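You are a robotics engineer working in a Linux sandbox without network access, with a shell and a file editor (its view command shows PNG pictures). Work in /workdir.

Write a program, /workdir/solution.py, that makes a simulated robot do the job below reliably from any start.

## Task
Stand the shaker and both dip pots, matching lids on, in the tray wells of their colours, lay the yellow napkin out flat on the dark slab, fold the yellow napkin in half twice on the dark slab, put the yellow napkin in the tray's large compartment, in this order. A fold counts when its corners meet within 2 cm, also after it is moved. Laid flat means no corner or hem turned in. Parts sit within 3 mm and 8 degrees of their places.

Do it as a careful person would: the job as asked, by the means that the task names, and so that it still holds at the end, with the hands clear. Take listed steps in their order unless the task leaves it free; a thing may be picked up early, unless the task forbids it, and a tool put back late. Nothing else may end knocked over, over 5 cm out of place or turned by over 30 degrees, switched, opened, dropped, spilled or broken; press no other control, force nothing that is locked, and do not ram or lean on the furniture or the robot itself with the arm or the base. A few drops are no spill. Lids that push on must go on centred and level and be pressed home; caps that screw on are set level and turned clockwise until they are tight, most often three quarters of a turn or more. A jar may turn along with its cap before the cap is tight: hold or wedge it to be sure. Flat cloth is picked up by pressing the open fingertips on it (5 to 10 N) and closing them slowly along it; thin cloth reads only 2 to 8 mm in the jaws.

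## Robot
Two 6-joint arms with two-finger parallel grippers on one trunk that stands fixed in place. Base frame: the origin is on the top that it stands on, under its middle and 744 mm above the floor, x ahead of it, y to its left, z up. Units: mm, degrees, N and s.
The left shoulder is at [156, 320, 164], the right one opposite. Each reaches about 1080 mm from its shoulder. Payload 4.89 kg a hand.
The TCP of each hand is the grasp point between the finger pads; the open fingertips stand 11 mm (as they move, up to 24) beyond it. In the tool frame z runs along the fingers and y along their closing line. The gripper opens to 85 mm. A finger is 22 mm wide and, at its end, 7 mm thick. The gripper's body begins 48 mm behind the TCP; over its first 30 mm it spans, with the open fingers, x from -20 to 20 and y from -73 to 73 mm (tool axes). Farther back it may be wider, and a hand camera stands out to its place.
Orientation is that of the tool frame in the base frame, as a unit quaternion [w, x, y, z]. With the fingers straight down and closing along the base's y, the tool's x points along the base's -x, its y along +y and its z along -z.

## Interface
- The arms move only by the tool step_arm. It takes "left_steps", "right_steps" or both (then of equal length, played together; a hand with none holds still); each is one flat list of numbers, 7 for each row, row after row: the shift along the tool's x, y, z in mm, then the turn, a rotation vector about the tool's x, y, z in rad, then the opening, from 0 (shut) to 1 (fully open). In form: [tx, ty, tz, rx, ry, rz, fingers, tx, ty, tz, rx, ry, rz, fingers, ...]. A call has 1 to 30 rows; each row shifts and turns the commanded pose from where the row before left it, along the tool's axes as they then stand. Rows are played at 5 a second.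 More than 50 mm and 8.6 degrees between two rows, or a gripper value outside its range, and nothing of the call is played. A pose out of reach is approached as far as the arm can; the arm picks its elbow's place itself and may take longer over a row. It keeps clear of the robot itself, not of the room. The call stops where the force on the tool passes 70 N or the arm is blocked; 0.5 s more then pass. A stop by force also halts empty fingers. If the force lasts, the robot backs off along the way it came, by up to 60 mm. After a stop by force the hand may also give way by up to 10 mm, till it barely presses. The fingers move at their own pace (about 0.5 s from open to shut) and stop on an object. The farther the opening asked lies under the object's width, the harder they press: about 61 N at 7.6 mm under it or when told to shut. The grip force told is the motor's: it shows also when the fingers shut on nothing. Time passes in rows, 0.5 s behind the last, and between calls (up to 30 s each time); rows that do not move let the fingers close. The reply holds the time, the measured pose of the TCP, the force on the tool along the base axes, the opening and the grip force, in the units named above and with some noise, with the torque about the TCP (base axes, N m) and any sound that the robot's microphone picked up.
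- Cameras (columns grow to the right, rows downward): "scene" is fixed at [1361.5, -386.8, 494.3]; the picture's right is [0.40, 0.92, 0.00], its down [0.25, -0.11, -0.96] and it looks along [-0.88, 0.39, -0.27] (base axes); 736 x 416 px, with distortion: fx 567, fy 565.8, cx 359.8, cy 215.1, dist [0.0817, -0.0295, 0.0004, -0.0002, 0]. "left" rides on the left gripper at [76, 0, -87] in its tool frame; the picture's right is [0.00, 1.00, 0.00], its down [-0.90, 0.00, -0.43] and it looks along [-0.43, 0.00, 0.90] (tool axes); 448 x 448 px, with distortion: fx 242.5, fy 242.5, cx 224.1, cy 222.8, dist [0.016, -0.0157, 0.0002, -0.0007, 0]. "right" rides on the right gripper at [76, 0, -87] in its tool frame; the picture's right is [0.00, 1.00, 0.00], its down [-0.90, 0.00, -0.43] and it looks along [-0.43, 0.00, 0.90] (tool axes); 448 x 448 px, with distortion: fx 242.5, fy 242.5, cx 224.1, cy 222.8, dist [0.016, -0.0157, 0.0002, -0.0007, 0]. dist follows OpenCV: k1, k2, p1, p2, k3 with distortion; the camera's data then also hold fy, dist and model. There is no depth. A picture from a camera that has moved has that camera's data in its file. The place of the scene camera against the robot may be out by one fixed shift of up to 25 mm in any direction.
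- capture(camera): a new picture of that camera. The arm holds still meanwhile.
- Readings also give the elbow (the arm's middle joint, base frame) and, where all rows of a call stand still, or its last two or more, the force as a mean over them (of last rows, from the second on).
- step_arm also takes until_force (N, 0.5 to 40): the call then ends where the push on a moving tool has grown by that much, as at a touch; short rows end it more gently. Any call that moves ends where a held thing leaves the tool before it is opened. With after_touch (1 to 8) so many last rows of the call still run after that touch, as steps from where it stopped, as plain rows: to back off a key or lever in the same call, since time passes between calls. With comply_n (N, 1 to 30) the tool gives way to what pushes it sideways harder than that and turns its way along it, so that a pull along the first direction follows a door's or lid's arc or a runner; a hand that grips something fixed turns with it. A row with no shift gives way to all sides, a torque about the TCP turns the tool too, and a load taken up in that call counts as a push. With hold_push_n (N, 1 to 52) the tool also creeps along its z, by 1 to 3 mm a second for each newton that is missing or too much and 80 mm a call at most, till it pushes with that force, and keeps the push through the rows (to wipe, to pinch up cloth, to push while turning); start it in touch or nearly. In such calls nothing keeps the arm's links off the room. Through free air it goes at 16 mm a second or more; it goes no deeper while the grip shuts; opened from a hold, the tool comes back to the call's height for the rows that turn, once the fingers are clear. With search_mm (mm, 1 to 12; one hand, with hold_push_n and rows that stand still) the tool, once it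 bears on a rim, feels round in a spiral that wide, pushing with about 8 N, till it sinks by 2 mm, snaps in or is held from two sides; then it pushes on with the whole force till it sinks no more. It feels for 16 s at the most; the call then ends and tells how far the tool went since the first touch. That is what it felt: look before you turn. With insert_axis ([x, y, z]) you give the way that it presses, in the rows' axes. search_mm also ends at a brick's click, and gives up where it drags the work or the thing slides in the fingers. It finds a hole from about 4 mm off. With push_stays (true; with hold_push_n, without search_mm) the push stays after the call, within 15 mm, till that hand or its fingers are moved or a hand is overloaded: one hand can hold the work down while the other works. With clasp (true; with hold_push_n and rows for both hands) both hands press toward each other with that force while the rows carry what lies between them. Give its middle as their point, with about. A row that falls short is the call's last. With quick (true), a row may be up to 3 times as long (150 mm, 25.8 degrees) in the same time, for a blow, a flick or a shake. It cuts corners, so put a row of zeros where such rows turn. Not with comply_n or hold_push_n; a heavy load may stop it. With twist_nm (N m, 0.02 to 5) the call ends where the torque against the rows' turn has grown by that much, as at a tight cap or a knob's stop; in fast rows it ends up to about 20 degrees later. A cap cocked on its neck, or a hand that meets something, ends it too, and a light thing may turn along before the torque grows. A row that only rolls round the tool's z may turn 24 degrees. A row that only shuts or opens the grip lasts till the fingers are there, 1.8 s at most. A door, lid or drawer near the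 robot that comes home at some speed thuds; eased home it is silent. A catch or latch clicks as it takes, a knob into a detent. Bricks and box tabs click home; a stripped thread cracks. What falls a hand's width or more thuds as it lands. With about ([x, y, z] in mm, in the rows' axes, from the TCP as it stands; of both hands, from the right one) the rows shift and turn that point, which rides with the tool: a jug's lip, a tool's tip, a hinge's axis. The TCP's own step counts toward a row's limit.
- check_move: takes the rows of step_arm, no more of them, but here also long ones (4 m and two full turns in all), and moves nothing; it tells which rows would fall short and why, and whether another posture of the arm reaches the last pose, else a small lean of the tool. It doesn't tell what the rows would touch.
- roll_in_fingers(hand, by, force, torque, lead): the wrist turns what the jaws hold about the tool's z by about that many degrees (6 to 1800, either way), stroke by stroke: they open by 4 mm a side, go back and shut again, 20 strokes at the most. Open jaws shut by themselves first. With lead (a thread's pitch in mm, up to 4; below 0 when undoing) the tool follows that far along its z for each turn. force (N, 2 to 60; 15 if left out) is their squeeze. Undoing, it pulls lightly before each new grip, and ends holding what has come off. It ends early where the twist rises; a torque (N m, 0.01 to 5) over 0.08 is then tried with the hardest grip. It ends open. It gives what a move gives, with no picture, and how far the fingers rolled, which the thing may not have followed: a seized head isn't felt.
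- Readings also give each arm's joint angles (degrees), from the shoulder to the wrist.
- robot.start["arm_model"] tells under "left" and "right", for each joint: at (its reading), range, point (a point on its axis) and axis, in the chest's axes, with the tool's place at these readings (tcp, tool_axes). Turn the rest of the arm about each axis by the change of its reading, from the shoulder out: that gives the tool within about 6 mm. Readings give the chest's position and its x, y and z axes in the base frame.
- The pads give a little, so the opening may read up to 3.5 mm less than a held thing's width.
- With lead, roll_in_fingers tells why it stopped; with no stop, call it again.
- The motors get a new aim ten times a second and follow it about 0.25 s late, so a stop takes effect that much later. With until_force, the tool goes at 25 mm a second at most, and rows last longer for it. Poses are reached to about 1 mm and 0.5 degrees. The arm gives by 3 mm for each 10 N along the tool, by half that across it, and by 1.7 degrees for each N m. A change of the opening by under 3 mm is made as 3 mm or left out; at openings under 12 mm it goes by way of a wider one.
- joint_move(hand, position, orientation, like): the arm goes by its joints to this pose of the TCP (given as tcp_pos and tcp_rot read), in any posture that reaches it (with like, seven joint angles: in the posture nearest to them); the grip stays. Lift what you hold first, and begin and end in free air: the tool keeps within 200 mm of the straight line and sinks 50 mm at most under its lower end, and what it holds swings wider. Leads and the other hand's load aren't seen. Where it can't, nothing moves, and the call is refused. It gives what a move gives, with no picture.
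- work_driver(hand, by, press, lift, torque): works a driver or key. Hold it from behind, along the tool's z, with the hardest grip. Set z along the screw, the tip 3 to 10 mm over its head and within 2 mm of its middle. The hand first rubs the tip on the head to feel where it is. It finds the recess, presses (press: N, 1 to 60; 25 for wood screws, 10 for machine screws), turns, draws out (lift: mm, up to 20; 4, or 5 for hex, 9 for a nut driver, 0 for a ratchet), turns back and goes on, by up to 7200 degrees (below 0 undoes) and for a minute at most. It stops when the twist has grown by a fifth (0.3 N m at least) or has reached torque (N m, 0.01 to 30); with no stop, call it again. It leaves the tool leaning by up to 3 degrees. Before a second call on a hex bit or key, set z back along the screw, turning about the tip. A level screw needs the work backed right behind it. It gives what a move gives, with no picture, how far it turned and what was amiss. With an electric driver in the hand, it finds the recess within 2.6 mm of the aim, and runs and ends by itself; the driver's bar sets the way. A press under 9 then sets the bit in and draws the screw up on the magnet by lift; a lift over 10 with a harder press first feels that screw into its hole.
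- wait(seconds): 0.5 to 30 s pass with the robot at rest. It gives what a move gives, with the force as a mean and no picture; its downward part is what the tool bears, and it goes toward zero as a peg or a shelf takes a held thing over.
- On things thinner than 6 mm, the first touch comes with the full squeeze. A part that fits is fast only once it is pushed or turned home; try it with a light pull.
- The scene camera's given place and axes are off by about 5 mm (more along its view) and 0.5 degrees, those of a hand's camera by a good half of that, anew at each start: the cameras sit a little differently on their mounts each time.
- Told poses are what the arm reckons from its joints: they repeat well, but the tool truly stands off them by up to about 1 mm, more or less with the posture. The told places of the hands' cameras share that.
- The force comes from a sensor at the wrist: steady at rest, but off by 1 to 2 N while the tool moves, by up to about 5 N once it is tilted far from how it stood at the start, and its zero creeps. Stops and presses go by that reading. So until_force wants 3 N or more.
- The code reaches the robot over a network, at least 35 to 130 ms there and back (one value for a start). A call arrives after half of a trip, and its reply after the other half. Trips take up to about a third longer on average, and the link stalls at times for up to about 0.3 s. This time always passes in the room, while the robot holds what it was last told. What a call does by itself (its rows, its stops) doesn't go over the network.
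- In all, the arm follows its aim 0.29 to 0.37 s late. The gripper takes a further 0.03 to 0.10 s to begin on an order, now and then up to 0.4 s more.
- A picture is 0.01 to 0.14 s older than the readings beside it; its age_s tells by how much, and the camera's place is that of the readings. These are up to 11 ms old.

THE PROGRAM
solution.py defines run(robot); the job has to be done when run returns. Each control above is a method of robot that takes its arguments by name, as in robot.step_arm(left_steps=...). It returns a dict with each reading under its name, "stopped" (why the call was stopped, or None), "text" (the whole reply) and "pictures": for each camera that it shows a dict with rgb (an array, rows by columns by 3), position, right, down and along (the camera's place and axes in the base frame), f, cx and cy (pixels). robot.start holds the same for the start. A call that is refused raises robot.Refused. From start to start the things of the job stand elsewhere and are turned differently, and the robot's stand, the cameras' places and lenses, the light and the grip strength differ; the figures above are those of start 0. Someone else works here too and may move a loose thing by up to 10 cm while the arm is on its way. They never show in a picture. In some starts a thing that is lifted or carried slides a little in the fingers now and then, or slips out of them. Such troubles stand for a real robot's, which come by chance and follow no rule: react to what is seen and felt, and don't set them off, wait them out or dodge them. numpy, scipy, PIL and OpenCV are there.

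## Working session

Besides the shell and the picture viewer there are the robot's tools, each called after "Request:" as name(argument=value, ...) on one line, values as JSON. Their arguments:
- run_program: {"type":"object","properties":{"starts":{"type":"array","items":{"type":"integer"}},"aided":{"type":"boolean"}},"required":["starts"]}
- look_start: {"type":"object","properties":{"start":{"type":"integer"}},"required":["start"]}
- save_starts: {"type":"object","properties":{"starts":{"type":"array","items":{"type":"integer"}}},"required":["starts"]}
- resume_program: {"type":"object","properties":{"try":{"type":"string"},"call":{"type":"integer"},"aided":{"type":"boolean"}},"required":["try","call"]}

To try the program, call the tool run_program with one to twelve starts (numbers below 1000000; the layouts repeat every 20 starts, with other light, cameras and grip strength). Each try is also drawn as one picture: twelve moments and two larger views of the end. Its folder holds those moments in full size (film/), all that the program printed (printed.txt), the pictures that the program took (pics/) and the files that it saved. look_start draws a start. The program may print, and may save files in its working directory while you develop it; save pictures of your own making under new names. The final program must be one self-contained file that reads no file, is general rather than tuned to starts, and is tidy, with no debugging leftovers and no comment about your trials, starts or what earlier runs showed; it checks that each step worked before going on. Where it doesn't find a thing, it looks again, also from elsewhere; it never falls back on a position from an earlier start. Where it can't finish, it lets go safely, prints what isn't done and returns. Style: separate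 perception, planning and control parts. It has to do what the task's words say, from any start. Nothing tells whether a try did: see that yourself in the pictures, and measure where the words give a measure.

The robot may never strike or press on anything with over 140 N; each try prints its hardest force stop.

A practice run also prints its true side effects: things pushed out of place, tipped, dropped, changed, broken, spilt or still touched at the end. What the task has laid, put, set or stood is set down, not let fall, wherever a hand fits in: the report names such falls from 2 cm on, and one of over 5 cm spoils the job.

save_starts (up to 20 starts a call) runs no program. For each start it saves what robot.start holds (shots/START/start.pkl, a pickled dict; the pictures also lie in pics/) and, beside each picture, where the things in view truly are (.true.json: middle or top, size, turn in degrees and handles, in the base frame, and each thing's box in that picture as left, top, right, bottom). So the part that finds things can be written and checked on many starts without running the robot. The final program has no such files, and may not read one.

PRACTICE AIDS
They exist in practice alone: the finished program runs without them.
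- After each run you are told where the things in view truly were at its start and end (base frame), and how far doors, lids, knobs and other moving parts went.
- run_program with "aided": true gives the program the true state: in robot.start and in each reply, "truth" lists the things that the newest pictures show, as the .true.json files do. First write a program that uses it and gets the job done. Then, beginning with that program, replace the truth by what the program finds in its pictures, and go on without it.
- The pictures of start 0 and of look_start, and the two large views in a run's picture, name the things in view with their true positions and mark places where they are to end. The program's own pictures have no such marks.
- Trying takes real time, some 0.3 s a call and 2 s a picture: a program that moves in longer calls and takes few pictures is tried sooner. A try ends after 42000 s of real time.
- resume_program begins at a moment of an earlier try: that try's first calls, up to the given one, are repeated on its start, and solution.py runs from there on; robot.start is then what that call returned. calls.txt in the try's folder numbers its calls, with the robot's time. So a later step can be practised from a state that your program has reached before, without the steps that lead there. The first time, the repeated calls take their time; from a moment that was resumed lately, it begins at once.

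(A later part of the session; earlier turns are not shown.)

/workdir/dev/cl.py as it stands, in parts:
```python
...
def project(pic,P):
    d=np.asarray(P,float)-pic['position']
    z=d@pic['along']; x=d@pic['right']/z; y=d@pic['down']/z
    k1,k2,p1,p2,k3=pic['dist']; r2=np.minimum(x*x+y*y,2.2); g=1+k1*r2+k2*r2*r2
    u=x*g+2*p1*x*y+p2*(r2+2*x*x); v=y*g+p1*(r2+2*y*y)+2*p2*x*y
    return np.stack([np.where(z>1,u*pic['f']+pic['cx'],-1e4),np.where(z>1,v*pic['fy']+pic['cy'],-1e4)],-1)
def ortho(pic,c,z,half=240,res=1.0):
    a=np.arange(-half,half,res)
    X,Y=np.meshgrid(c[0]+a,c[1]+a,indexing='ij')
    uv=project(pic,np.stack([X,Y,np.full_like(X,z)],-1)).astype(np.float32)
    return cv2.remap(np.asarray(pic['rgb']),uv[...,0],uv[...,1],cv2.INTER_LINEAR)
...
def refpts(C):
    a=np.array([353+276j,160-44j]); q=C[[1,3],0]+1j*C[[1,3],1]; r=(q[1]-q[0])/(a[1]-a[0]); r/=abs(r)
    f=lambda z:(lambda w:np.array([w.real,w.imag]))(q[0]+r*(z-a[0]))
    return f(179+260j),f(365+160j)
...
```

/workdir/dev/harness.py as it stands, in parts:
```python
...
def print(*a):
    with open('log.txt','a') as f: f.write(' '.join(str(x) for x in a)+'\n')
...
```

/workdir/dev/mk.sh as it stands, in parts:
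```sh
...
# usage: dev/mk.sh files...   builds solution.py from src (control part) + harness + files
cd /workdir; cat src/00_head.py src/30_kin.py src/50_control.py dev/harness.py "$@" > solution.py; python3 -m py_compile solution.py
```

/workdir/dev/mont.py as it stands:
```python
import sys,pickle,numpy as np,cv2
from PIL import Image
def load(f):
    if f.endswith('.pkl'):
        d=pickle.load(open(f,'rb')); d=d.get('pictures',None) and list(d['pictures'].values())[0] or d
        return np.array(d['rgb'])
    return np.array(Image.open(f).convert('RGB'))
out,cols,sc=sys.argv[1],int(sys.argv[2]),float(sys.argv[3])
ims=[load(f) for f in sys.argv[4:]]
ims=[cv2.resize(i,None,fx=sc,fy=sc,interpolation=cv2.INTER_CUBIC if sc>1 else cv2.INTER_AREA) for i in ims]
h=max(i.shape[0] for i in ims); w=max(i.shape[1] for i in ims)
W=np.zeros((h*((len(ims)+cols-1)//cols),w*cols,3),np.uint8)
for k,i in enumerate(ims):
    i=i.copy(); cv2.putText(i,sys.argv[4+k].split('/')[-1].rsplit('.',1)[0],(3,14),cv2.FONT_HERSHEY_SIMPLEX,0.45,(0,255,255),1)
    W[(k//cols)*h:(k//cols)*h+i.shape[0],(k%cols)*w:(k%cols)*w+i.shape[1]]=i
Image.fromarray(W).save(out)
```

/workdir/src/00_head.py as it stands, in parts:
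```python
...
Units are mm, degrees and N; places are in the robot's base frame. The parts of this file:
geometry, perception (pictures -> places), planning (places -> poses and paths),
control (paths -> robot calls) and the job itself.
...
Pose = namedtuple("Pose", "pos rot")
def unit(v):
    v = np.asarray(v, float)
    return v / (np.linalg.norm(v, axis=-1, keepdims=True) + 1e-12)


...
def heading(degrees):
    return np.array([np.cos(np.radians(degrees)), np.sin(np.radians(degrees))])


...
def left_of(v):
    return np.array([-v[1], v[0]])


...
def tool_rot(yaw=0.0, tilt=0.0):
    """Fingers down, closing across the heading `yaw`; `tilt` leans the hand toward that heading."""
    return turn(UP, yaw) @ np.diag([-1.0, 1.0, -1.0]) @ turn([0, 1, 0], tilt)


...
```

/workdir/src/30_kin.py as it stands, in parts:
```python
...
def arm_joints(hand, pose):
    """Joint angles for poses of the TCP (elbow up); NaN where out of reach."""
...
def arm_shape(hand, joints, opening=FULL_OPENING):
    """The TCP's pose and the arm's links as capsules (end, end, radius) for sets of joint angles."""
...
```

Request:
run_program(starts=[1,23,45,9,27,46], aided=true)

```text
start 1: the program ran to its end; ended at 38 s after 20 calls; force stops 0; side effects: tt napkin is still touched; picture: runs/010_start1/film.png
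truly, at the start (base frame, mm): bamboo tasting tray middle [312.0, 471.0, 7.0], turned -170.0 degrees; salsa pot middle [359.0, -258.0, 18.0], turned -30.0 degrees; salsa pot lid middle [431.0, -149.0, 10.0], turned -138.0 degrees; guacamole pot middle [449.0, -337.0, 18.0], turned 132.0 degrees; guacamole pot lid middle [229.0, -128.0, 10.0], turned 9.0 degrees; pepper shaker middle [187.0, -247.0, 27.0], turned 53.0 degrees; yellow napkin middle [213.0, 129.0, 2.0], its own corners [[220.0, 231.0, -2.0], [353.0, 276.0, -3.0], [281.0, 181.0, 0.0], [160.0, -44.0, -3.0]], 43% lying open; dark slab top [284.0, 98.0, -3.0], turned -92.0 degrees; tray's large compartment top [304.0, 514.0, 3.0], turned -170.0 degrees
truly, at the end (base frame, mm): bamboo tasting tray middle [312.0, 471.0, 7.0], turned -170.0 degrees; salsa pot middle [359.0, -258.0, 18.0], turned -30.0 degrees; salsa pot lid middle [431.0, -149.0, 10.0], turned -138.0 degrees; guacamole pot middle [449.0, -337.0, 18.0], turned 132.0 degrees; guacamole pot lid middle [229.0, -128.0, 10.0], turned 9.0 degrees; pepper shaker middle [187.0, -247.0, 27.0], turned 53.0 degrees; yellow napkin middle [271.0, 86.0, 5.0], its own corners [[430.0, 225.0, 2.0], [190.0, 230.0, -1.0], [196.0, -30.0, 9.0], [357.0, -71.0, -3.0]], 60% lying open; dark slab top [284.0, 98.0, -3.0], turned -92.0 degrees; tray's large compartment top [304.0, 514.0, 3.0], turned -170.0 degrees
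EXC ,hang+2),st(travel-25-shallow,hang-25),st(25,20),st(0,end_up),step=16)
    ~~~~~~^^^^^^^^^^^^^^^^^^^^^^^^^^^^^^^^^^^^^^^^^^^^^^^^^^^^^^^^^^^^^^^^^^^^^^^^^^^^^^^^^^^
  File "solution.py", line 300, in move
    raise Trouble("a move stopped: " + stopped)
<run_path>.Trouble: a move stopped: fell short

start 23: the program ran to its end; ended at 88 s after 48 calls; force stops 0; side effects: none; picture: runs/010_start23/film.png
truly, at the start (base frame, mm): bamboo tasting tray middle [333.0, 427.0, 7.0], turned 81.0 degrees; salsa pot middle [157.0, -190.0, 18.0], turned -175.0 degrees; salsa pot lid middle [303.0, -175.0, 10.0], turned 78.0 degrees; guacamole pot middle [440.0, -232.0, 18.0], turned -1.0 degrees; guacamole pot lid middle [411.0, -432.0, 10.0], turned 34.0 degrees; pepper shaker middle [313.0, -323.0, 28.0], turned 124.0 degrees; yellow napkin middle [249.0, 75.0, 1.0], its own corners [[246.0, 177.0, -3.0], [375.0, 235.0, -4.0], [313.0, 133.0, -1.0], [217.0, -102.0, -3.0]], 44% lying open; dark slab top [300.0, 54.0, -4.0], turned -93.0 degrees; tray's large compartment top [380.0, 419.0, 2.0], turned 81.0 degrees
truly, at the end (base frame, mm): bamboo tasting tray middle [333.0, 427.0, 7.0], turned 81.0 degrees; salsa pot middle [157.0, -190.0, 18.0], turned -175.0 degrees; salsa pot lid middle [303.0, -176.0, 10.0], turned 78.0 degrees; guacamole pot middle [440.0, -232.0, 18.0], turned -1.0 degrees; guacamole pot lid middle [411.0, -432.0, 10.0], turned 34.0 degrees; pepper shaker middle [313.0, -323.0, 28.0], turned 124.0 degrees; yellow napkin middle [404.0, 65.0, 3.0], its own corners [[321.0, 107.0, -3.0], [437.0, 246.0, 24.0], [254.0, 57.0, -4.0], [474.0, -112.0, 0.0]], 43% lying open; dark slab top [300.0, 54.0, -4.0], turned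 -93.0 degrees; tray's large compartment top [380.0, 419.0, 2.0], turned 81.0 degrees

start 45: the program ran to its end; ended at 85 s after 48 calls; force stops 0; side effects: none; picture: runs/010_start45/film.png
truly, at the start (base frame, mm): bamboo tasting tray middle [463.0, 421.0, 4.0], turned 165.0 degrees; salsa pot middle [7.0, -131.0, 16.0], turned -96.0 degrees; salsa pot lid middle [220.0, -428.0, 8.0], turned 159.0 degrees; guacamole pot middle [333.0, -334.0, 16.0], turned -44.0 degrees; guacamole pot lid middle [149.0, -209.0, 8.0], turned 102.0 degrees; pepper shaker middle [407.0, -251.0, 25.0], turned 47.0 degrees; yellow napkin middle [297.0, 37.0, -1.0], its own corners [[315.0, 137.0, -5.0], [452.0, 169.0, -6.0], [372.0, 81.0, -4.0], [227.0, -129.0, -5.0]], 43% lying open; dark slab top [318.0, 7.0, -6.0], turned -100.0 degrees; tray's large compartment top [475.0, 466.0, 0.0], turned 165.0 degrees
truly, at the end (base frame, mm): bamboo tasting tray middle [463.0, 421.0, 4.0], turned 165.0 degrees; salsa pot middle [7.0, -131.0, 16.0], turned -96.0 degrees; salsa pot lid middle [220.0, -428.0, 8.0], turned 159.0 degrees; guacamole pot middle [333.0, -334.0, 16.0], turned -44.0 degrees; guacamole pot lid middle [149.0, -209.0, 8.0], turned 102.0 degrees; pepper shaker middle [407.0, -251.0, 25.0], turned 47.0 degrees; yellow napkin middle [404.0, 70.0, 12.0], its own corners [[359.0, 60.0, 32.0], [495.0, -47.0, -4.0], [330.0, 121.0, 44.0], [343.0, 22.0, 56.0]], 22% lying open; dark slab top [318.0, 7.0, -6.0], turned -100.0 degrees; tray's large compartment top [475.0, 466.0, 0.0], turned 165.0 degrees

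start 9: the program ran to its end; ended at 51 s after 28 calls; force stops 0; side effects: none; picture: runs/010_start9/film.png
truly, at the start (base frame, mm): bamboo tasting tray middle [323.0, 432.0, 1.0], turned -102.0 degrees; salsa pot middle [409.0, -265.0, 12.0], turned -143.0 degrees; salsa pot lid middle [321.0, -407.0, 4.0], turned 134.0 degrees; guacamole pot middle [431.0, -389.0, 12.0], turned 157.0 degrees; guacamole pot lid middle [156.0, -314.0, 4.0], turned 41.0 degrees; pepper shaker middle [313.0, -288.0, 21.0], turned 127.0 degrees; yellow napkin middle [323.0, 13.0, -4.0], its own corners [[328.0, 116.0, -9.0], [461.0, 162.0, -9.0], [391.0, 68.0, -7.0], [277.0, -161.0, -8.0]], 43% lying open; dark slab top [313.0, 25.0, -10.0], turned -96.0 degrees; tray's large compartment top [278.0, 441.0, -3.0], turned -102.0 degrees
truly, at the end (base frame, mm): bamboo tasting tray middle [323.0, 432.0, 1.0], turned -102.0 degrees; salsa pot middle [409.0, -265.0, 12.0], turned -143.0 degrees; salsa pot lid middle [321.0, -407.0, 4.0], turned 134.0 degrees; guacamole pot middle [431.0, -389.0, 12.0], turned 157.0 degrees; guacamole pot lid middle [156.0, -314.0, 4.0], turned 41.0 degrees; pepper shaker middle [313.0, -288.0, 21.0], turned 127.0 degrees; yellow napkin middle [242.0, -134.0, 6.0], its own corners [[230.0, -102.0, -7.0], [383.0, -178.0, 15.0], [215.0, -132.0, 16.0], [262.0, -267.0, 7.0]], 27% lying open; dark slab top [313.0, 25.0, -10.0], turned -96.0 degrees; tray's large compartment top [278.0, 441.0, -3.0], turned -102.0 degrees
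EXC le "solution.py", line 406, in turn_to
    a.move(*[{h:paths[h][i] for h in G} for i in idx],step=49)
    ~~~~~~^^^^^^^^^^^^^^^^^^^^^^^^^^^^^^^^^^^^^^^^^^^^^^^^^^^^
  File "solution.py", line 300, in move
    raise Trouble("a move stopped: " + stopped)
<run_path>.Trouble: a move stopped: fell short

start 27: the program ran to its end; ended at 70 s after 39 calls; force stops 0; side effects: tt napkin is still touched; picture: runs/010_start27/film.png
truly, at the start (base frame, mm): bamboo tasting tray middle [310.0, 314.0, 2.0], turned 177.0 degrees; salsa pot middle [309.0, -326.0, 13.0], turned 110.0 degrees; salsa pot lid middle [560.0, -299.0, 5.0], turned -119.0 degrees; guacamole pot middle [473.0, -299.0, 13.0], turned 88.0 degrees; guacamole pot lid middle [182.0, -310.0, 5.0], turned -81.0 degrees; pepper shaker middle [450.0, -438.0, 21.0], turned -66.0 degrees; yellow napkin middle [313.0, -41.0, -2.0], its own corners [[306.0, 61.0, -7.0], [433.0, 124.0, -7.0], [375.0, 20.0, -5.0], [283.0, -219.0, -6.0]], 44% lying open; dark slab top [324.0, -70.0, -8.0], turned -88.0 degrees; tray's large compartment top [313.0, 358.0, -2.0], turned 177.0 degrees
truly, at the end (base frame, mm): bamboo tasting tray middle [310.0, 314.0, 2.0], turned 177.0 degrees; salsa pot middle [309.0, -326.0, 13.0], turned 110.0 degrees; salsa pot lid middle [560.0, -299.0, 5.0], turned -119.0 degrees; guacamole pot middle [473.0, -299.0, 13.0], turned 88.0 degrees; guacamole pot lid middle [182.0, -310.0, 5.0], turned -81.0 degrees; pepper shaker middle [450.0, -438.0, 21.0], turned -66.0 degrees; yellow napkin middle [205.0, -114.0, 212.0], its own corners [[175.0, -94.0, 117.0], [206.0, 56.0, 295.0], [144.0, -143.0, 97.0], [245.0, -183.0, 262.0]], 20% lying open; dark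 slab top [324.0, -70.0, -8.0], turned -88.0 degrees; tray's large compartment top [313.0, 358.0, -2.0], turned 177.0 degrees
EXC ; a.wait(1)
    ~~~~~~^^^^^^^^^^^^^^^^^^^^^^^^^^^^
  File "solution.py", line 300, in move
    raise Trouble("a move stopped: " + stopped)
<run_path>.Trouble: a move stopped: stopped in row 6 (left hand): the arm was blocked (forearm on something outside); the commanded pose is now the measured one

start 46: the program ran to its end; ended at 83 s after 48 calls; force stops 0; side effects: none; picture: runs/010_start46/film.png
truly, at the start (base frame, mm): bamboo tasting tray middle [334.0, 441.0, -1.0], turned 90.0 degrees; salsa pot middle [436.0, -158.0, 10.0], turned 157.0 degrees; salsa pot lid middle [182.0, -325.0, 3.0], turned -112.0 degrees; guacamole pot middle [258.0, -238.0, 10.0], turned -60.0 degrees; guacamole pot lid middle [206.0, -137.0, 3.0], turned 31.0 degrees; pepper shaker middle [453.0, -391.0, 18.0], turned 62.0 degrees; yellow napkin middle [376.0, 109.0, -4.0], its own corners [[390.0, 211.0, -9.0], [526.0, 248.0, -9.0], [449.0, 157.0, -7.0], [314.0, -60.0, -8.0]], 43% lying open; dark slab top [340.0, 89.0, -10.0], turned -96.0 degrees; tray's large compartment top [375.0, 441.0, -4.0], turned 90.0 degrees
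truly, at the end (base frame, mm): bamboo tasting tray middle [334.0, 441.0, -1.0], turned 90.0 degrees; salsa pot middle [436.0, -158.0, 10.0], turned 157.0 degrees; salsa pot lid middle [182.0, -325.0, 3.0], turned -112.0 degrees; guacamole pot middle [258.0, -238.0, 10.0], turned -60.0 degrees; guacamole pot lid middle [206.0, -137.0, 3.0], turned 31.0 degrees; pepper shaker middle [453.0, -391.0, 18.0], turned 62.0 degrees; yellow napkin middle [431.0, 68.0, -3.0], its own corners [[323.0, 102.0, -8.0], [497.0, 258.0, 3.0], [284.0, 38.0, -9.0], [543.0, -63.0, -4.0]], 39% lying open; dark slab top [340.0, 89.0, -10.0], turned -96.0 degrees; tray's large compartment top [375.0, 441.0, -4.0], turned 90.0 degrees
```

```bash
cd /workdir && cut -c1-210 runs/010_start23/log.txt | head -60; tail -n 22 runs/010_start27/log.txt | head -5 | cut -c1-250;  grep -B3 Traceback runs/010_start1/log.txt | cut -c1-200; python3 dev/mont.py /tmp/m.png 4 0.7 runs/010_start{23,45,9,27,46}/t1.png runs/010_start{23,45,46}/t2.png
```

```text
  #1 t1.0 step L [486.5, 389.8, 239.4] F[0.0, 0.1, 0.4] w85.1 g0 R [554.6, -88.5, 278.5] F[0.2, -0.2, 0.1] w85.1 g0  
  #2 t3.0 step L [420.1, 399.3, 300.2] F[-0.2, 0.8, -0.7] w85.1 g0 R [359.5, 53.7, 380.6] F[0.7, -0.6, -0.5] w85.1 g0  
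  #3 cap001 right
t0 [[246.0, 177.0, -3.0], [375.0, 235.0, -4.0], [313.0, 133.0, -1.0], [217.0, -102.0, -3.0]] top 22.0 open 0.44 {}
  #4 t5.8 step R [279.9, 135.3, 140.7] F[0.6, 0.1, 0.3] w85.1 g0  
  #5 t7.3 step R [280.2, 134.8, 28.2] F[0.1, -0.2, 0.5] w38.1 g0  
  #6 t9.0 step R [280.2, 135.8, 21.7] F[0.2, -0.2, 1.4] w38.1 g0 stopped in row 5 (right hand): the force on the tool changed by as much as was asked; the commanded pose now l 
  #7 t10.6 step R [280.5, 135.7, 23.0] F[0.8, 0.1, 4.1] w3.8 g24  
  #8 t11.6 step R [280.4, 134.8, 29.8] F[0.7, -0.1, 0.2] w3.8 g24  
pinch c2 [('right', 3.8, 23.8, np.float64(25.7))]
  #9 t13.6 step R [200.0, 77.6, 70.1] F[0.5, 0.2, -0.2] w3.8 g24  
  #10 t17.4 step L [351.4, 216.0, 140.1] F[-0.6, 0.2, -0.3] w85.1 g0  
  #11 t19.0 step L [351.4, 216.5, 28.8] F[-1.0, 0.9, -0.2] w37.8 g0  
  #12 t20.8 step L [351.9, 216.5, 19.2] F[-0.3, 0.2, 2.0] w37.8 g0 stopped in row 6 (left hand): the force on the tool changed by as much as was asked; the commanded pose now li 
  #13 t22.4 step L [350.2, 216.8, 21.1] F[-1.5, 0.1, 0.3] w1.6 g24  
  #14 t23.4 step L [349.9, 217.1, 27.9] F[-0.5, 1.0, -0.5] w1.6 g23  
pinch c1 [('left', 1.6, 23.1, np.float64(23.2))]
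  #15 t25.2 step L [349.7, 216.8, 171.4] F[-1.1, 0.2, -0.7] w1.6 g24 R [200.2, 77.5, 170.0] F[0.2, 0.1, -0.7] w3.8 g24  
  #16 t28.5 step L [357.3, 168.5, 360.4] F[-1.2, 0.8, -0.7] w1.6 g24 R [359.4, -60.4, 360.2] F[-0.2, 0.6, -0.3] w3.8 g24  
  #17 t30.7 step L [512.5, 167.7, 346.7] F[-1.0, -0.1, -0.4] w1.6 g24 R [514.6, -60.5, 345.0] F[-0.4, 0.2, 0.3] w3.8 g23  
  #18 t32.3 wait L [512.3, 167.6, 346.6] F[-1.0, 0.0, 0.0] w1.6 g24 R [514.4, -60.4, 344.8] F[-0.6, 0.3, 0.2] w3.8 g24  
  #19 t39.1 step L [196.7, 169.0, 32.2] F[-1.1, -0.3, 0.0] w1.6 g23 R [197.2, -60.7, 33.0] F[0.7, 1.3, 0.5] w3.8 g24  
  #20 t40.1 step L [183.7, 168.9, 23.7] F[-0.4, 0.5, -0.5] w1.6 g24 R [185.6, -60.1, 25.5] F[1.4, 0.3, 4.8] w3.8 g23  
  #21 t41.2 step L [183.9, 168.6, 21.4] F[-0.5, 0.3, 0.3] w1.6 g24 R [185.6, -59.7, 24.6] F[1.9, -0.6, 9.2] w3.8 g24  
  #22 t42.8 step L [184.3, 189.4, 20.4] F[-0.3, -0.4, 0.9] w37.8 g0 R [185.1, -80.2, 22.7] F[0.1, 2.2, 5.8] w38.7 g2  
  #23 t44.2 step L [183.7, 189.6, 60.6] F[-0.7, 0.5, -0.4] w37.8 g0 R [184.9, -81.2, 60.9] F[-0.1, 0.3, -0.4] w38.1 g0  
  #24 t45.4 step L [182.8, 189.1, 120.5] F[-0.9, 0.3, -0.1] w37.8 g0 R [185.0, -81.2, 120.8] F[0.2, 0.3, -0.3] w38.1 g0  
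  #25 t48.1 step L [418.6, 399.8, 301.8] F[-0.8, 0.1, -1.0] w85.1 g0 R [359.6, 53.9, 380.8] F[0.4, -1.2, 0.0] w85.1 g0  
  #26 cap002 right
t1 [[202.0, -25.0, 4.0], [180.0, 180.0, 22.0], [200.0, -94.0, -1.0], [353.0, -120.0, 22.0]] top 35.0 open 0.28 {}
quad [[173.0, 157.0], [138.0, -85.0], [317.0, -135.0], [182.0, 187.0]]
  #27 t51.7 step L [180.6, 158.3, 140.8] F[0.3, 0.8, 0.0] w85.1 g0 R [296.7, -114.1, 141.1] F[0.5, 0.6, 0.6] w85.1 g0  
  #28 t53.3 step L [181.7, 157.9, 29.6] F[-1.1, 0.0, 1.9] w38.4 g0  
  #29 t55.1 step L [181.6, 157.7, 20.3] F[-0.8, 0.0, 1.3] w38.4 g0 stopped in row 6 (left hand): the force on the tool changed by as much as was asked; the commanded pose now li 
  #30 t56.7 step L [183.0, 158.4, 22.0] F[-0.2, 0.6, 6.2] w1.9 g24  
  #31 t57.7 step L [182.1, 159.0, 28.7] F[-0.5, 0.5, 0.1] w1.9 g24  
pinch second [('left', 1.9, 23.5, np.float64(24.3))]
  #32 t58.7 step L [189.2, 142.3, 27.5] F[-0.6, 1.1, -0.1] w1.9 g24  
  #33 t60.3 step R [296.2, -114.8, 29.1] F[0.4, 0.2, 1.2] w38.4 g0  
  #34 t61.8 step R [297.0, -114.5, 23.7] F[0.4, -0.2, 1.7] w38.4 g0 stopped in row 5 (right hand): the force on the tool changed by as much as was asked; the commanded pose now l 
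  #35 t63.4 step R [296.8, -114.7, 26.2] F[0.9, -1.6, 8.4] w3.5 g24  
  #36 t64.4 step R [295.8, -114.1, 31.3] F[0.5, -0.2, -0.4] w1.9 g23  
pinch second [('right', 1.9, 23.3, np.float64(27.7))]
  #37 t65.6 step R [289.5, -97.3, 28.5] F[0.5, -0.6, 1.0] w1.9 g24  
  #38 t68.6 step L [249.9, 183.4, 269.5] F[-0.3, 0.7, -1.1] w1.9 g23 R [249.7, -75.1, 270.0] F[0.5, 0.1, -1.1] w1.9 g24  
  #39 t70.8 step L [120.7, 182.9, 345.0] F[-0.9, 0.3, -0.6] w1.9 g23 R [119.7, -75.8, 344.9] F[0.3, 0.3, 0.0] w1.9 g24  
  #40 t72.5 wait L [120.8, 182.8, 344.8] F[-0.7, 0.3, -0.1] w1.9 g24 R [119.9, -75.9, 344.9] F[0.7, 0.3, -0.3] w1.9 g24  
  #41 t79.3 step L [437.0, 186.1, 31.2] F[-0.9, 1.1, 1.1] w1.9 g24 R [437.1, -75.2, 31.8] F[-0.6, 0.2, 0.8] w1.9 g24  
  #42 t80.3 step L [449.1, 185.8, 23.3] F[-1.3, 1.0, 1.6] w1.9 g24 R [449.6, -75.3, 26.1] F[-1.5, -0.1, 6.8] w1.9 g24  
  #43 t81.3 step L [449.5, 185.8, 21.6] F[-1.6, 0.4, 6.8] w1.9 g24 R [450.4, -75.1, 24.5] F[-2.6, -0.9, 12.2] w1.9 g24  
  #44 t82.9 step L [449.3, 206.0, 19.7] F[-0.8, -1.3, 3.8] w38.1 g0 R [450.0, -95.9, 20.6] F[0.0, 1.8, 6.2] w38.7 g2  
  #45 t84.3 step L [448.8, 206.8, 59.4] F[-0.6, 1.5, -0.7] w38.1 g0 R [449.4, -96.3, 60.2] F[0.0, -0.4, -0.6] w38.1 g0  
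  #46 t85.5 step L [449.2, 206.9, 119.5] F[-0.4, 1.1, 0.0] w38.1 g0 R [449.3, -96.4, 120.6] F[-0.1, 0.1, -0.6] w38.1 g0  
  #47 t87.7 step L [419.1, 400.6, 299.8] F[0.3, 0.6, -0.3] w84.8 g0 R [359.0, 54.5, 380.3] F[0.5, -0.9, -0.1] w84.8 g0  
  #48 cap003 right
t2 [[321.0, 107.0, -3.0], [437.0, 246.0, 24.0], [254.0, 57.0, -4.0], [474.0, -112.0, 0.0]] top 32.0 open 0.43 {}
real 241
pinch second [('right', 1.5, 95.8, np.float64(25.9))]
  #37 t65.0 step R [308.6, -235.3, 24.4] F[-0.3, -0.9, -0.4] w1.5 g95  
  #38 t67.9 step L [272.7, 67.9, 267.0] F[-0.5, 0.4, -0.1] w0.8 g96 R [273.4, -208.5, 266.5] F[0.0, 0.1, -0.2] w1.5 g96  
  #39 t70.3 step L [206.2, 56.2, 305.4] F[0.6, -0.5, 1.6] w0.8 g95 R [205.2, -208.6, 304.9] F[-0.1, -0.2, -0.2] w1.5 g96 stopped in row 6 (left hand): the arm was blocked (forearm on something outside); the commanded pose is now th 
Traceback (most recent call last):
Traceback (most recent call last):
```

View /tmp/m.png

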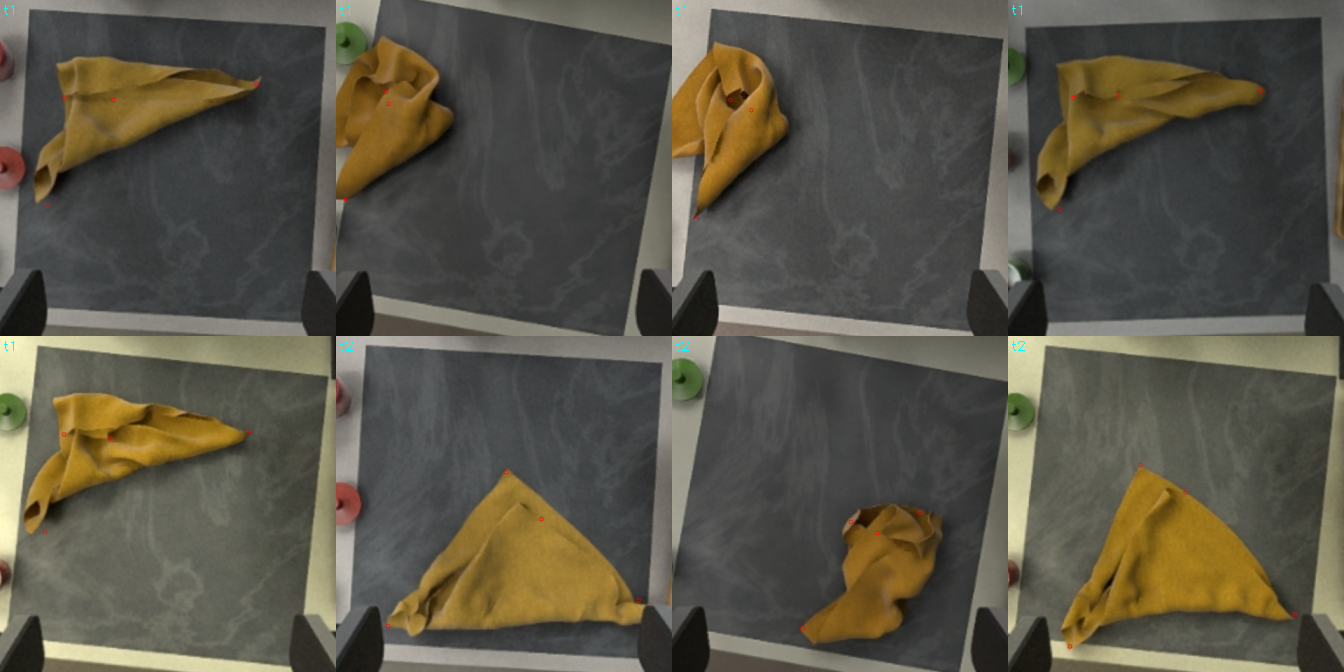

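```bash
cd /workdir && ls runs/010_start27/film | tail -4; python3 dev/mont.py /tmp/m.png 2 1 runs/010_start27/film/$(ls runs/010_start27/film | tail -1) shots/7/pics/000_scene.png; grep -h "pinch" runs/010_start*/log.txt | cut -c1-100; grep -E "#1[3-8]" runs/010_start45/log.txt | cut -c1-160;  grep -E "#1[3-8]" runs/010_start9/log.txt | cut -c1-160
```

```text
08_58s.png
09_63s.png
10_70s.png
11_70s.png
pinch c2 [('right', 2.1, 32.3, np.float64(24.7))]
pinch c1 [('left', 1.3, 79.9, np.float64(23.9))]
pinch c2 [('right', 3.8, 23.8, np.float64(25.7))]
pinch c1 [('left', 1.6, 23.1, np.float64(23.2))]
pinch second [('left', 1.9, 23.5, np.float64(24.3))]
pinch second [('right', 1.9, 23.3, np.float64(27.7))]
pinch c2 [('right', 2.8, 84.8, np.float64(25.6))]
pinch c1 [('left', 1.2, 95.5, np.float64(23.7))]
pinch second [('left', 1.2, 95.7, np.float64(24.3))]
pinch second [('right', 1.5, 95.8, np.float64(25.9))]
pinch c2 [('right', 2.9, 91.4, np.float64(25.2))]
pinch c1 [('left', 0.0, 72.4, np.float64(23.6))]
pinch second [('left', 2.4, 17.2, np.float64(26.2))]
pinch second [('right', 0.0, 73.6, np.float64(22.6))]
pinch c2 [('right', 3.6, 38.0, np.float64(25.0))]
pinch c1 [('left', 1.2, 56.6, np.float64(23.7))]
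pinch second [('left', 1.6, 56.9, np.float64(24.3))]
pinch second [('right', 1.6, 56.8, np.float64(25.7))]
pinch c2 [('right', 3.2, 61.1, np.float64(25.2))]
pinch c1 [('left', 0.0, 46.2, np.float64(24.8))]
  #13 t21.6 step L [425.1, 156.4, 18.6] F[0.3, 0.1, 6.2] w0.0 g73  
  #14 t22.5 step L [424.6, 156.3, 25.8] F[0.7, 0.2, 0.0] w0.0 g72  
  #15 t24.2 step L [424.2, 156.7, 167.9] F[0.5, 0.4, -0.4] w0.0 g73 R [255.8, 39.4, 168.9] F[-0.2, -0.2, -0.7] w2.9 g92  
  #16 t27.3 step L [377.7, 121.3, 357.7] F[0.4, -0.3, -0.8] w0.0 g73 R [378.0, -106.6, 358.9] F[-0.4, 0.3, -0.3] w2.9 g92  
  #17 t29.4 step L [533.1, 121.2, 342.7] F[1.0, 1.2, -0.2] w0.0 g73 R [532.6, -105.7, 343.7] F[-0.3, 0.1, -0.4] w2.9 g92  
  #18 t31.0 wait L [532.8, 121.3, 342.8] F[0.8, 1.1, -0.4] w0.0 g72 R [532.5, -105.8, 343.7] F[-0.4, -0.2, -0.3] w2.9 g92  
  #13 t21.2 step L [435.6, 145.7, 15.5] F[-1.1, 0.0, 5.0] w0.0 g46  
  #14 t22.1 step L [435.2, 146.0, 22.5] F[-0.4, -0.2, -0.6] w0.0 g46  
  #15 t23.9 step L [435.1, 146.4, 164.0] F[-1.0, 0.1, -0.5] w0.0 g46 R [275.6, 17.7, 164.7] F[0.5, 0.4, -0.3] w3.2 g61  
  #16 t26.8 step L [371.1, 138.6, 353.8] F[-0.3, 0.2, -0.3] w0.0 g46 R [375.1, -89.1, 355.1] F[-0.7, 0.3, 0.2] w3.2 g62  
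  #17 t28.9 step L [526.3, 138.5, 339.0] F[-0.2, 0.2, -0.1] w0.0 g46 R [529.4, -88.9, 338.9] F[-0.1, -0.1, 1.2] w3.2 g62  
  #18 t30.5 wait L [525.9, 138.6, 339.1] F[-0.6, 0.1, 0.1] w0.0 g47 R [529.1, -88.9, 338.9] F[-0.4, 0.1, 1.0] w3.2 g62  
```

View /tmp/m.png

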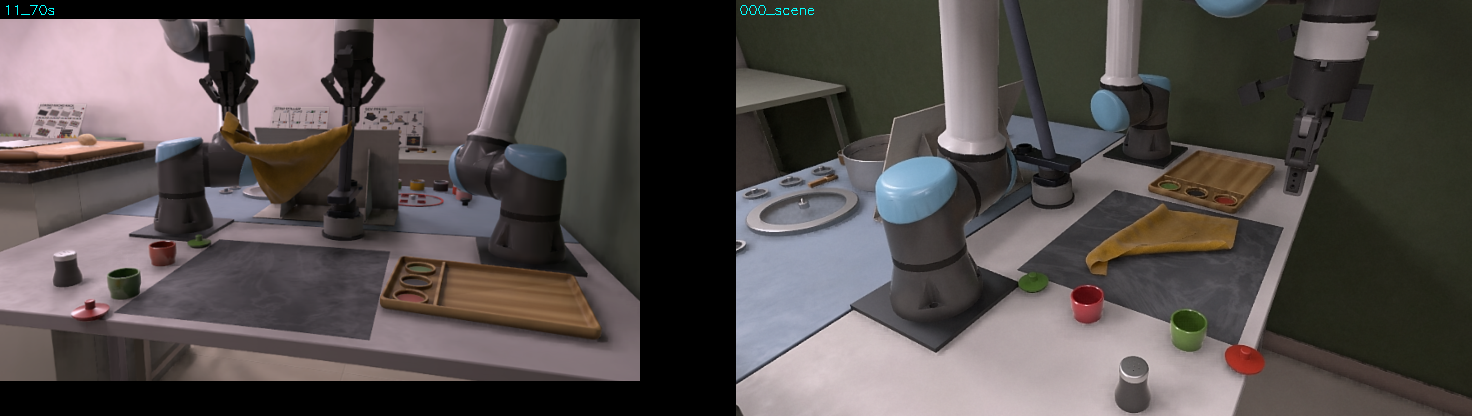

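```bash
cd /workdir && cat > /tmp/a.py <<'E'
exec(open('src/00_head.py').read()); exec(open('src/30_kin.py').read()); exec(open('dev/cl.py').read())
import pickle,json
ims=[]
U,V=np.meshgrid(np.arange(-600,400,1.5),np.arange(-900,900,1.5),indexing='ij')
for i in range(20):
    d=pickle.load(open(f'shots/{i}/start.pkl','rb')); T={}
    for c in('scene','left','right'): T.update({t['name']:t for t in json.load(open(f'shots/{i}/pics/000_{c}.true.json'))['things']})
    s=T['dark slab']; u=heading(s['yaw']+90); v=left_of(u); S=np.array(s['top'])
    P=np.concatenate([S[:2]+U[...,None]*u+V[...,None]*v,np.full(U.shape+(1,),S[2])],-1)
    pic=d['pictures']['scene']; uv=project(pic,P).astype(np.float32)
    im=cv2.remap(np.asarray(pic['rgb']),uv[...,0],uv[...,1],cv2.INTER_LINEAR).astype(np.float32); im[im.sum(-1)==0]=np.nan; ims.append(im)
    f=lambda p:np.round([(np.array(p[:2])-S[:2])@u,(np.array(p[:2])-S[:2])@v])
    t=T['bamboo tasting tray']; a=heading(t['yaw']); cs=[np.array(t['centre'][:2])+a*t['size'][0]/2*i+left_of(a)*t['size'][1]/2*j for i in(-1,1) for j in(-1,1)]
    print(i,'yaw',s['yaw']+90,'Lbase',f([60,420]),'Rbase',f([60,-420]),'pole',f([0,0]),'tray v',min(f(c)[1] for c in cs),max(f(c)[1] for c in cs),'u',min(f(c)[0] for c in cs),max(f(c)[0] for c in cs))
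    if i==7:
        q=arm_joints('left',Pose(np.array([206,56,305.]),tool_rot(0))); print(q,{k:max(f(a)[1],f(b)[1])+r for k,(a,b,r) in arm_shape('left',q)[1].items()})
m=np.nan_to_num(np.nanmedian(ims,0)).astype(np.uint8).copy()
for x in range(-900,900,100): cv2.putText(m,str(x),(int((x+900)/1.5),12),0,0.35,(255,255,0)); m[15:25,int((x+900)/1.5)]=255
for x in range(-500,400,100): cv2.putText(m,str(x),(0,int((x+600)/1.5)),0,0.35,(255,255,0)); m[int((x+600)/1.5),:10]=255
cv2.imwrite('/tmp/m.png',m[...,::-1])
E
python3 /tmp/a.py 2>&1 | grep -v Warn
```

```text
0 yaw -32.0 Lbase [-294.  164.] Rbase [ 151. -548.] pole [-122. -224.] tray v 203.0 586.0 u -244.0 103.0
1 yaw -2.0 Lbase [-235.  314.] Rbase [-206. -526.] pole [-280. -108.] tray v 190.0 558.0 u -135.0 165.0
2 yaw -11.0 Lbase [-273.  310.] Rbase [-113. -515.] pole [-252. -114.] tray v 208.0 556.0 u -188.0 93.0
3 yaw -3.0 Lbase [-259.  353.] Rbase [-215. -486.] pole [-297.  -70.] tray v 225.0 522.0 u -177.0 204.0
4 yaw -6.0 Lbase [-283.  327.] Rbase [-195. -508.] pole [-299.  -97.] tray v 192.0 603.0 u -149.0 210.0
5 yaw -10.0 Lbase [-326.  363.] Rbase [-180. -464.] pole [-312.  -61.] tray v 253.0 615.0 u -68.0 210.0
6 yaw -6.0 Lbase [-313.  300.] Rbase [-225. -535.] pole [-329. -124.] tray v 222.0 477.0 u -207.0 122.0
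7 yaw 2.0 Lbase [-247.  499.] Rbase [-276. -341.] pole [-321.   81.] tray v 214.0 555.0 u -131.0 130.0
[ 48.1655447  -16.77821273 110.27476271  93.49654999  90.
  48.1655447 ] {'base': np.float64(559.0), 'shoulder': np.float64(535.0), 'upper arm': np.float64(549.0), 'elbow': np.float64(631.0), 'forearm': np.float64(627.0), 'wrist 1': np.float64(341.0), 'wrist 2': np.float64(255.0), 'wrist 3': np.float64(170.0), 'palm': np.float64(168.0), 'camera': np.float64(161.0), 'box': np.float64(153.0), 'knuckles': np.float64(204.0), 'fingers': np.float64(187.0)}
8 yaw -2.0 Lbase [-249.  300.] Rbase [-219. -540.] pole [-294. -122.] tray v 195.0 509.0 u -175.0 204.0
9 yaw -6.0 Lbase [-293.  366.] Rbase [-205. -469.] pole [-309.  -58.] tray v 265.0 546.0 u -215.0 149.0
10 yaw -9.0 Lbase [-271.  379.] Rbase [-139. -450.] pole [-264.  -45.] tray v 220.0 503.0 u -194.0 157.0
Traceback (most recent call last):
  File "/tmp/a.py", line 8, in <module>
    s=T['dark slab']; u=heading(s['yaw']+90); v=left_of(u); S=np.array(s['top'])
      ~^^^^^^^^^^^^^
KeyError: 'dark slab'
```

View /tmp/m.png

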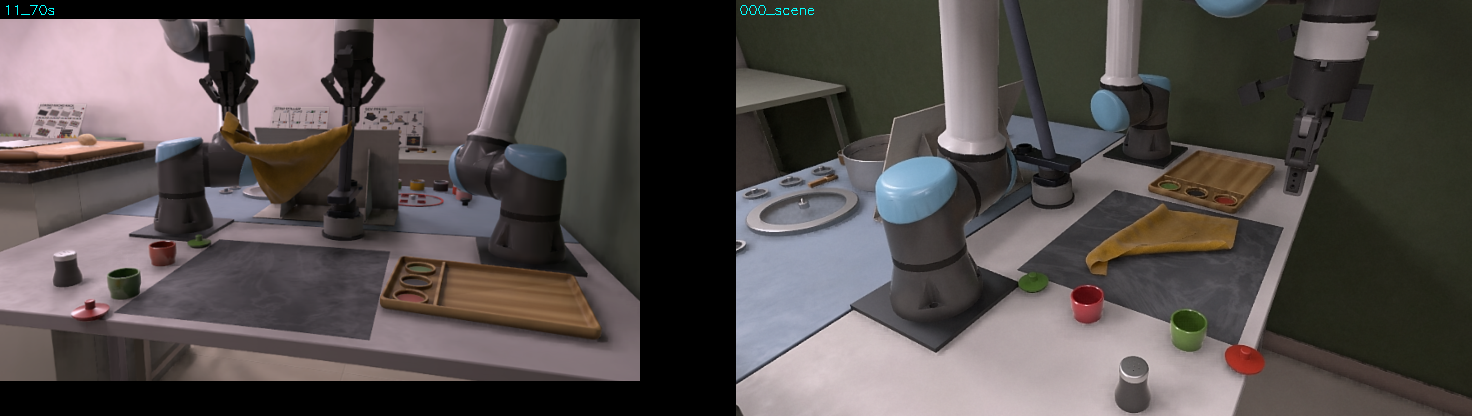

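```bash
cd /workdir && sed -i "s/^    s=T\['dark slab'\]/    if 'dark slab' not in T or 'bamboo tasting tray' not in T: continue\n    s=T['dark slab']/" /tmp/a.py && python3 /tmp/a.py 2>&1 | grep -v Warn | tail -n 9
```

```text
10 yaw -9.0 Lbase [-271.  379.] Rbase [-139. -450.] pole [-264.  -45.] tray v 220.0 503.0 u -194.0 157.0
12 yaw -2.0 Lbase [-261.  267.] Rbase [-232. -572.] pole [-307. -155.] tray v 202.0 603.0 u -179.0 199.0
13 yaw -3.0 Lbase [-264.  387.] Rbase [-220. -452.] pole [-302.  -36.] tray v 238.0 519.0 u -137.0 220.0
14 yaw -6.0 Lbase [-310.  359.] Rbase [-222. -477.] pole [-326.  -65.] tray v 241.0 619.0 u -209.0 137.0
15 yaw 6.0 Lbase [-196.  450.] Rbase [-284. -385.] pole [-300.   39.] tray v 218.0 617.0 u -133.0 207.0
16 yaw -3.0 Lbase [-230.  547.] Rbase [-186. -292.] pole [-268.  124.] tray v 190.0 466.0 u -244.0 120.0
17 yaw -3.0 Lbase [-279.  289.] Rbase [-236. -550.] pole [-317. -134.] tray v 194.0 613.0 u -217.0 145.0
18 yaw -3.0 Lbase [-279.  394.] Rbase [-235. -445.] pole [-317.  -29.] tray v 243.0 518.0 u -158.0 194.0
19 yaw -6.0 Lbase [-289.  395.] Rbase [-201. -440.] pole [-305.  -29.] tray v 208.0 565.0 u -178.0 115.0
```

View /tmp/m.png

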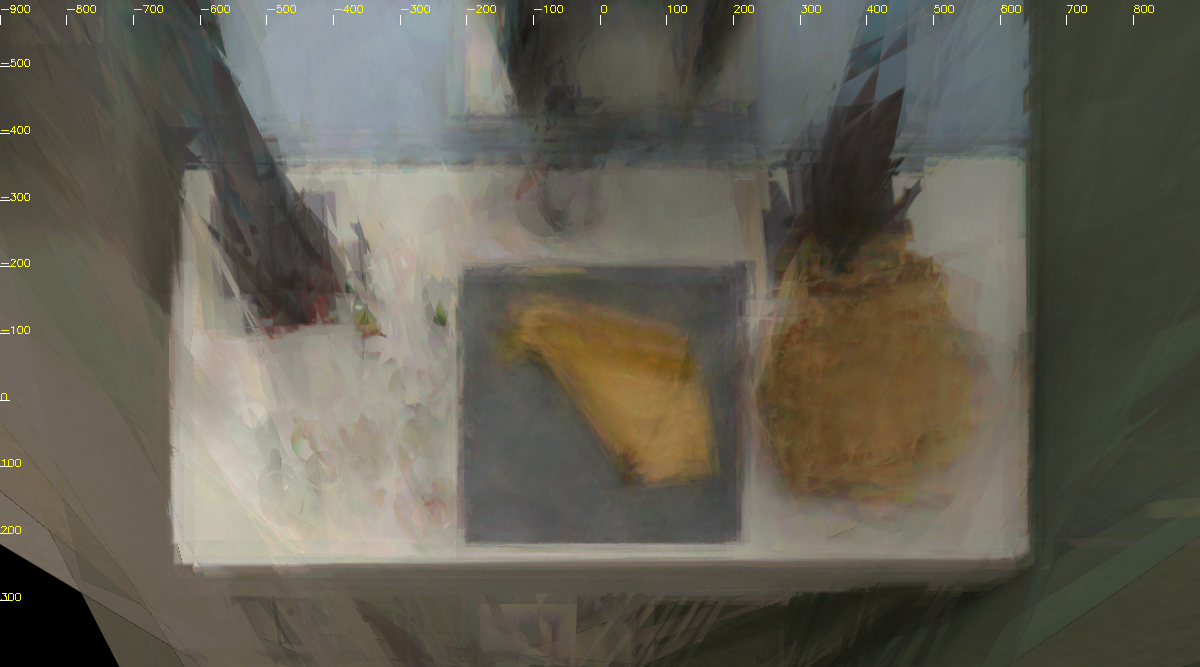

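```bash
cd /workdir
cat > /tmp/a.py <<'E'
exec(open('src/00_head.py').read()); exec(open('dev/cl.py').read())
import pickle
out=[]
for s in (23,9,1):
    d=pickle.load(open(f'runs/010_start{s}/cap001.pk','rb')); C=np.array(d['truth']['yellow napkin']['own_corners']); c=C[2]+[-20,0,0]
    im=ortho(d['pic'],c,C[2,2],130,0.5); F2,_=refpts(C[:,:2]); px=lambda p:(int((p[1]-c[1]+130)*2),int((p[0]-c[0]+130)*2))
    im=np.clip((im.astype(float)-np.median(im[200:300,200:300],axis=(0,1)))*2.5+np.median(im[200:300,200:300],axis=(0,1)),0,255).astype(np.uint8)
    ur=unit(F2-C[2,:2]); pr=C[2,:2]+ur*29+left_of(ur)*15
    for sg in(-1,1): cv2.polylines(im,[np.array([px(pr+ur*sg*a+left_of(ur)*b) for a,b in((19,-11),(26,-11),(26,11),(19,11))])],True,(0,0,255))
    for p in list(C)+[F2]: cv2.circle(im,px(p),3,(255,0,0))
    out.append(im)
cv2.imwrite('/tmp/m.png',np.hstack(out)[...,::-1])
E
python3 /tmp/a.py
```

```text
(no output)
```

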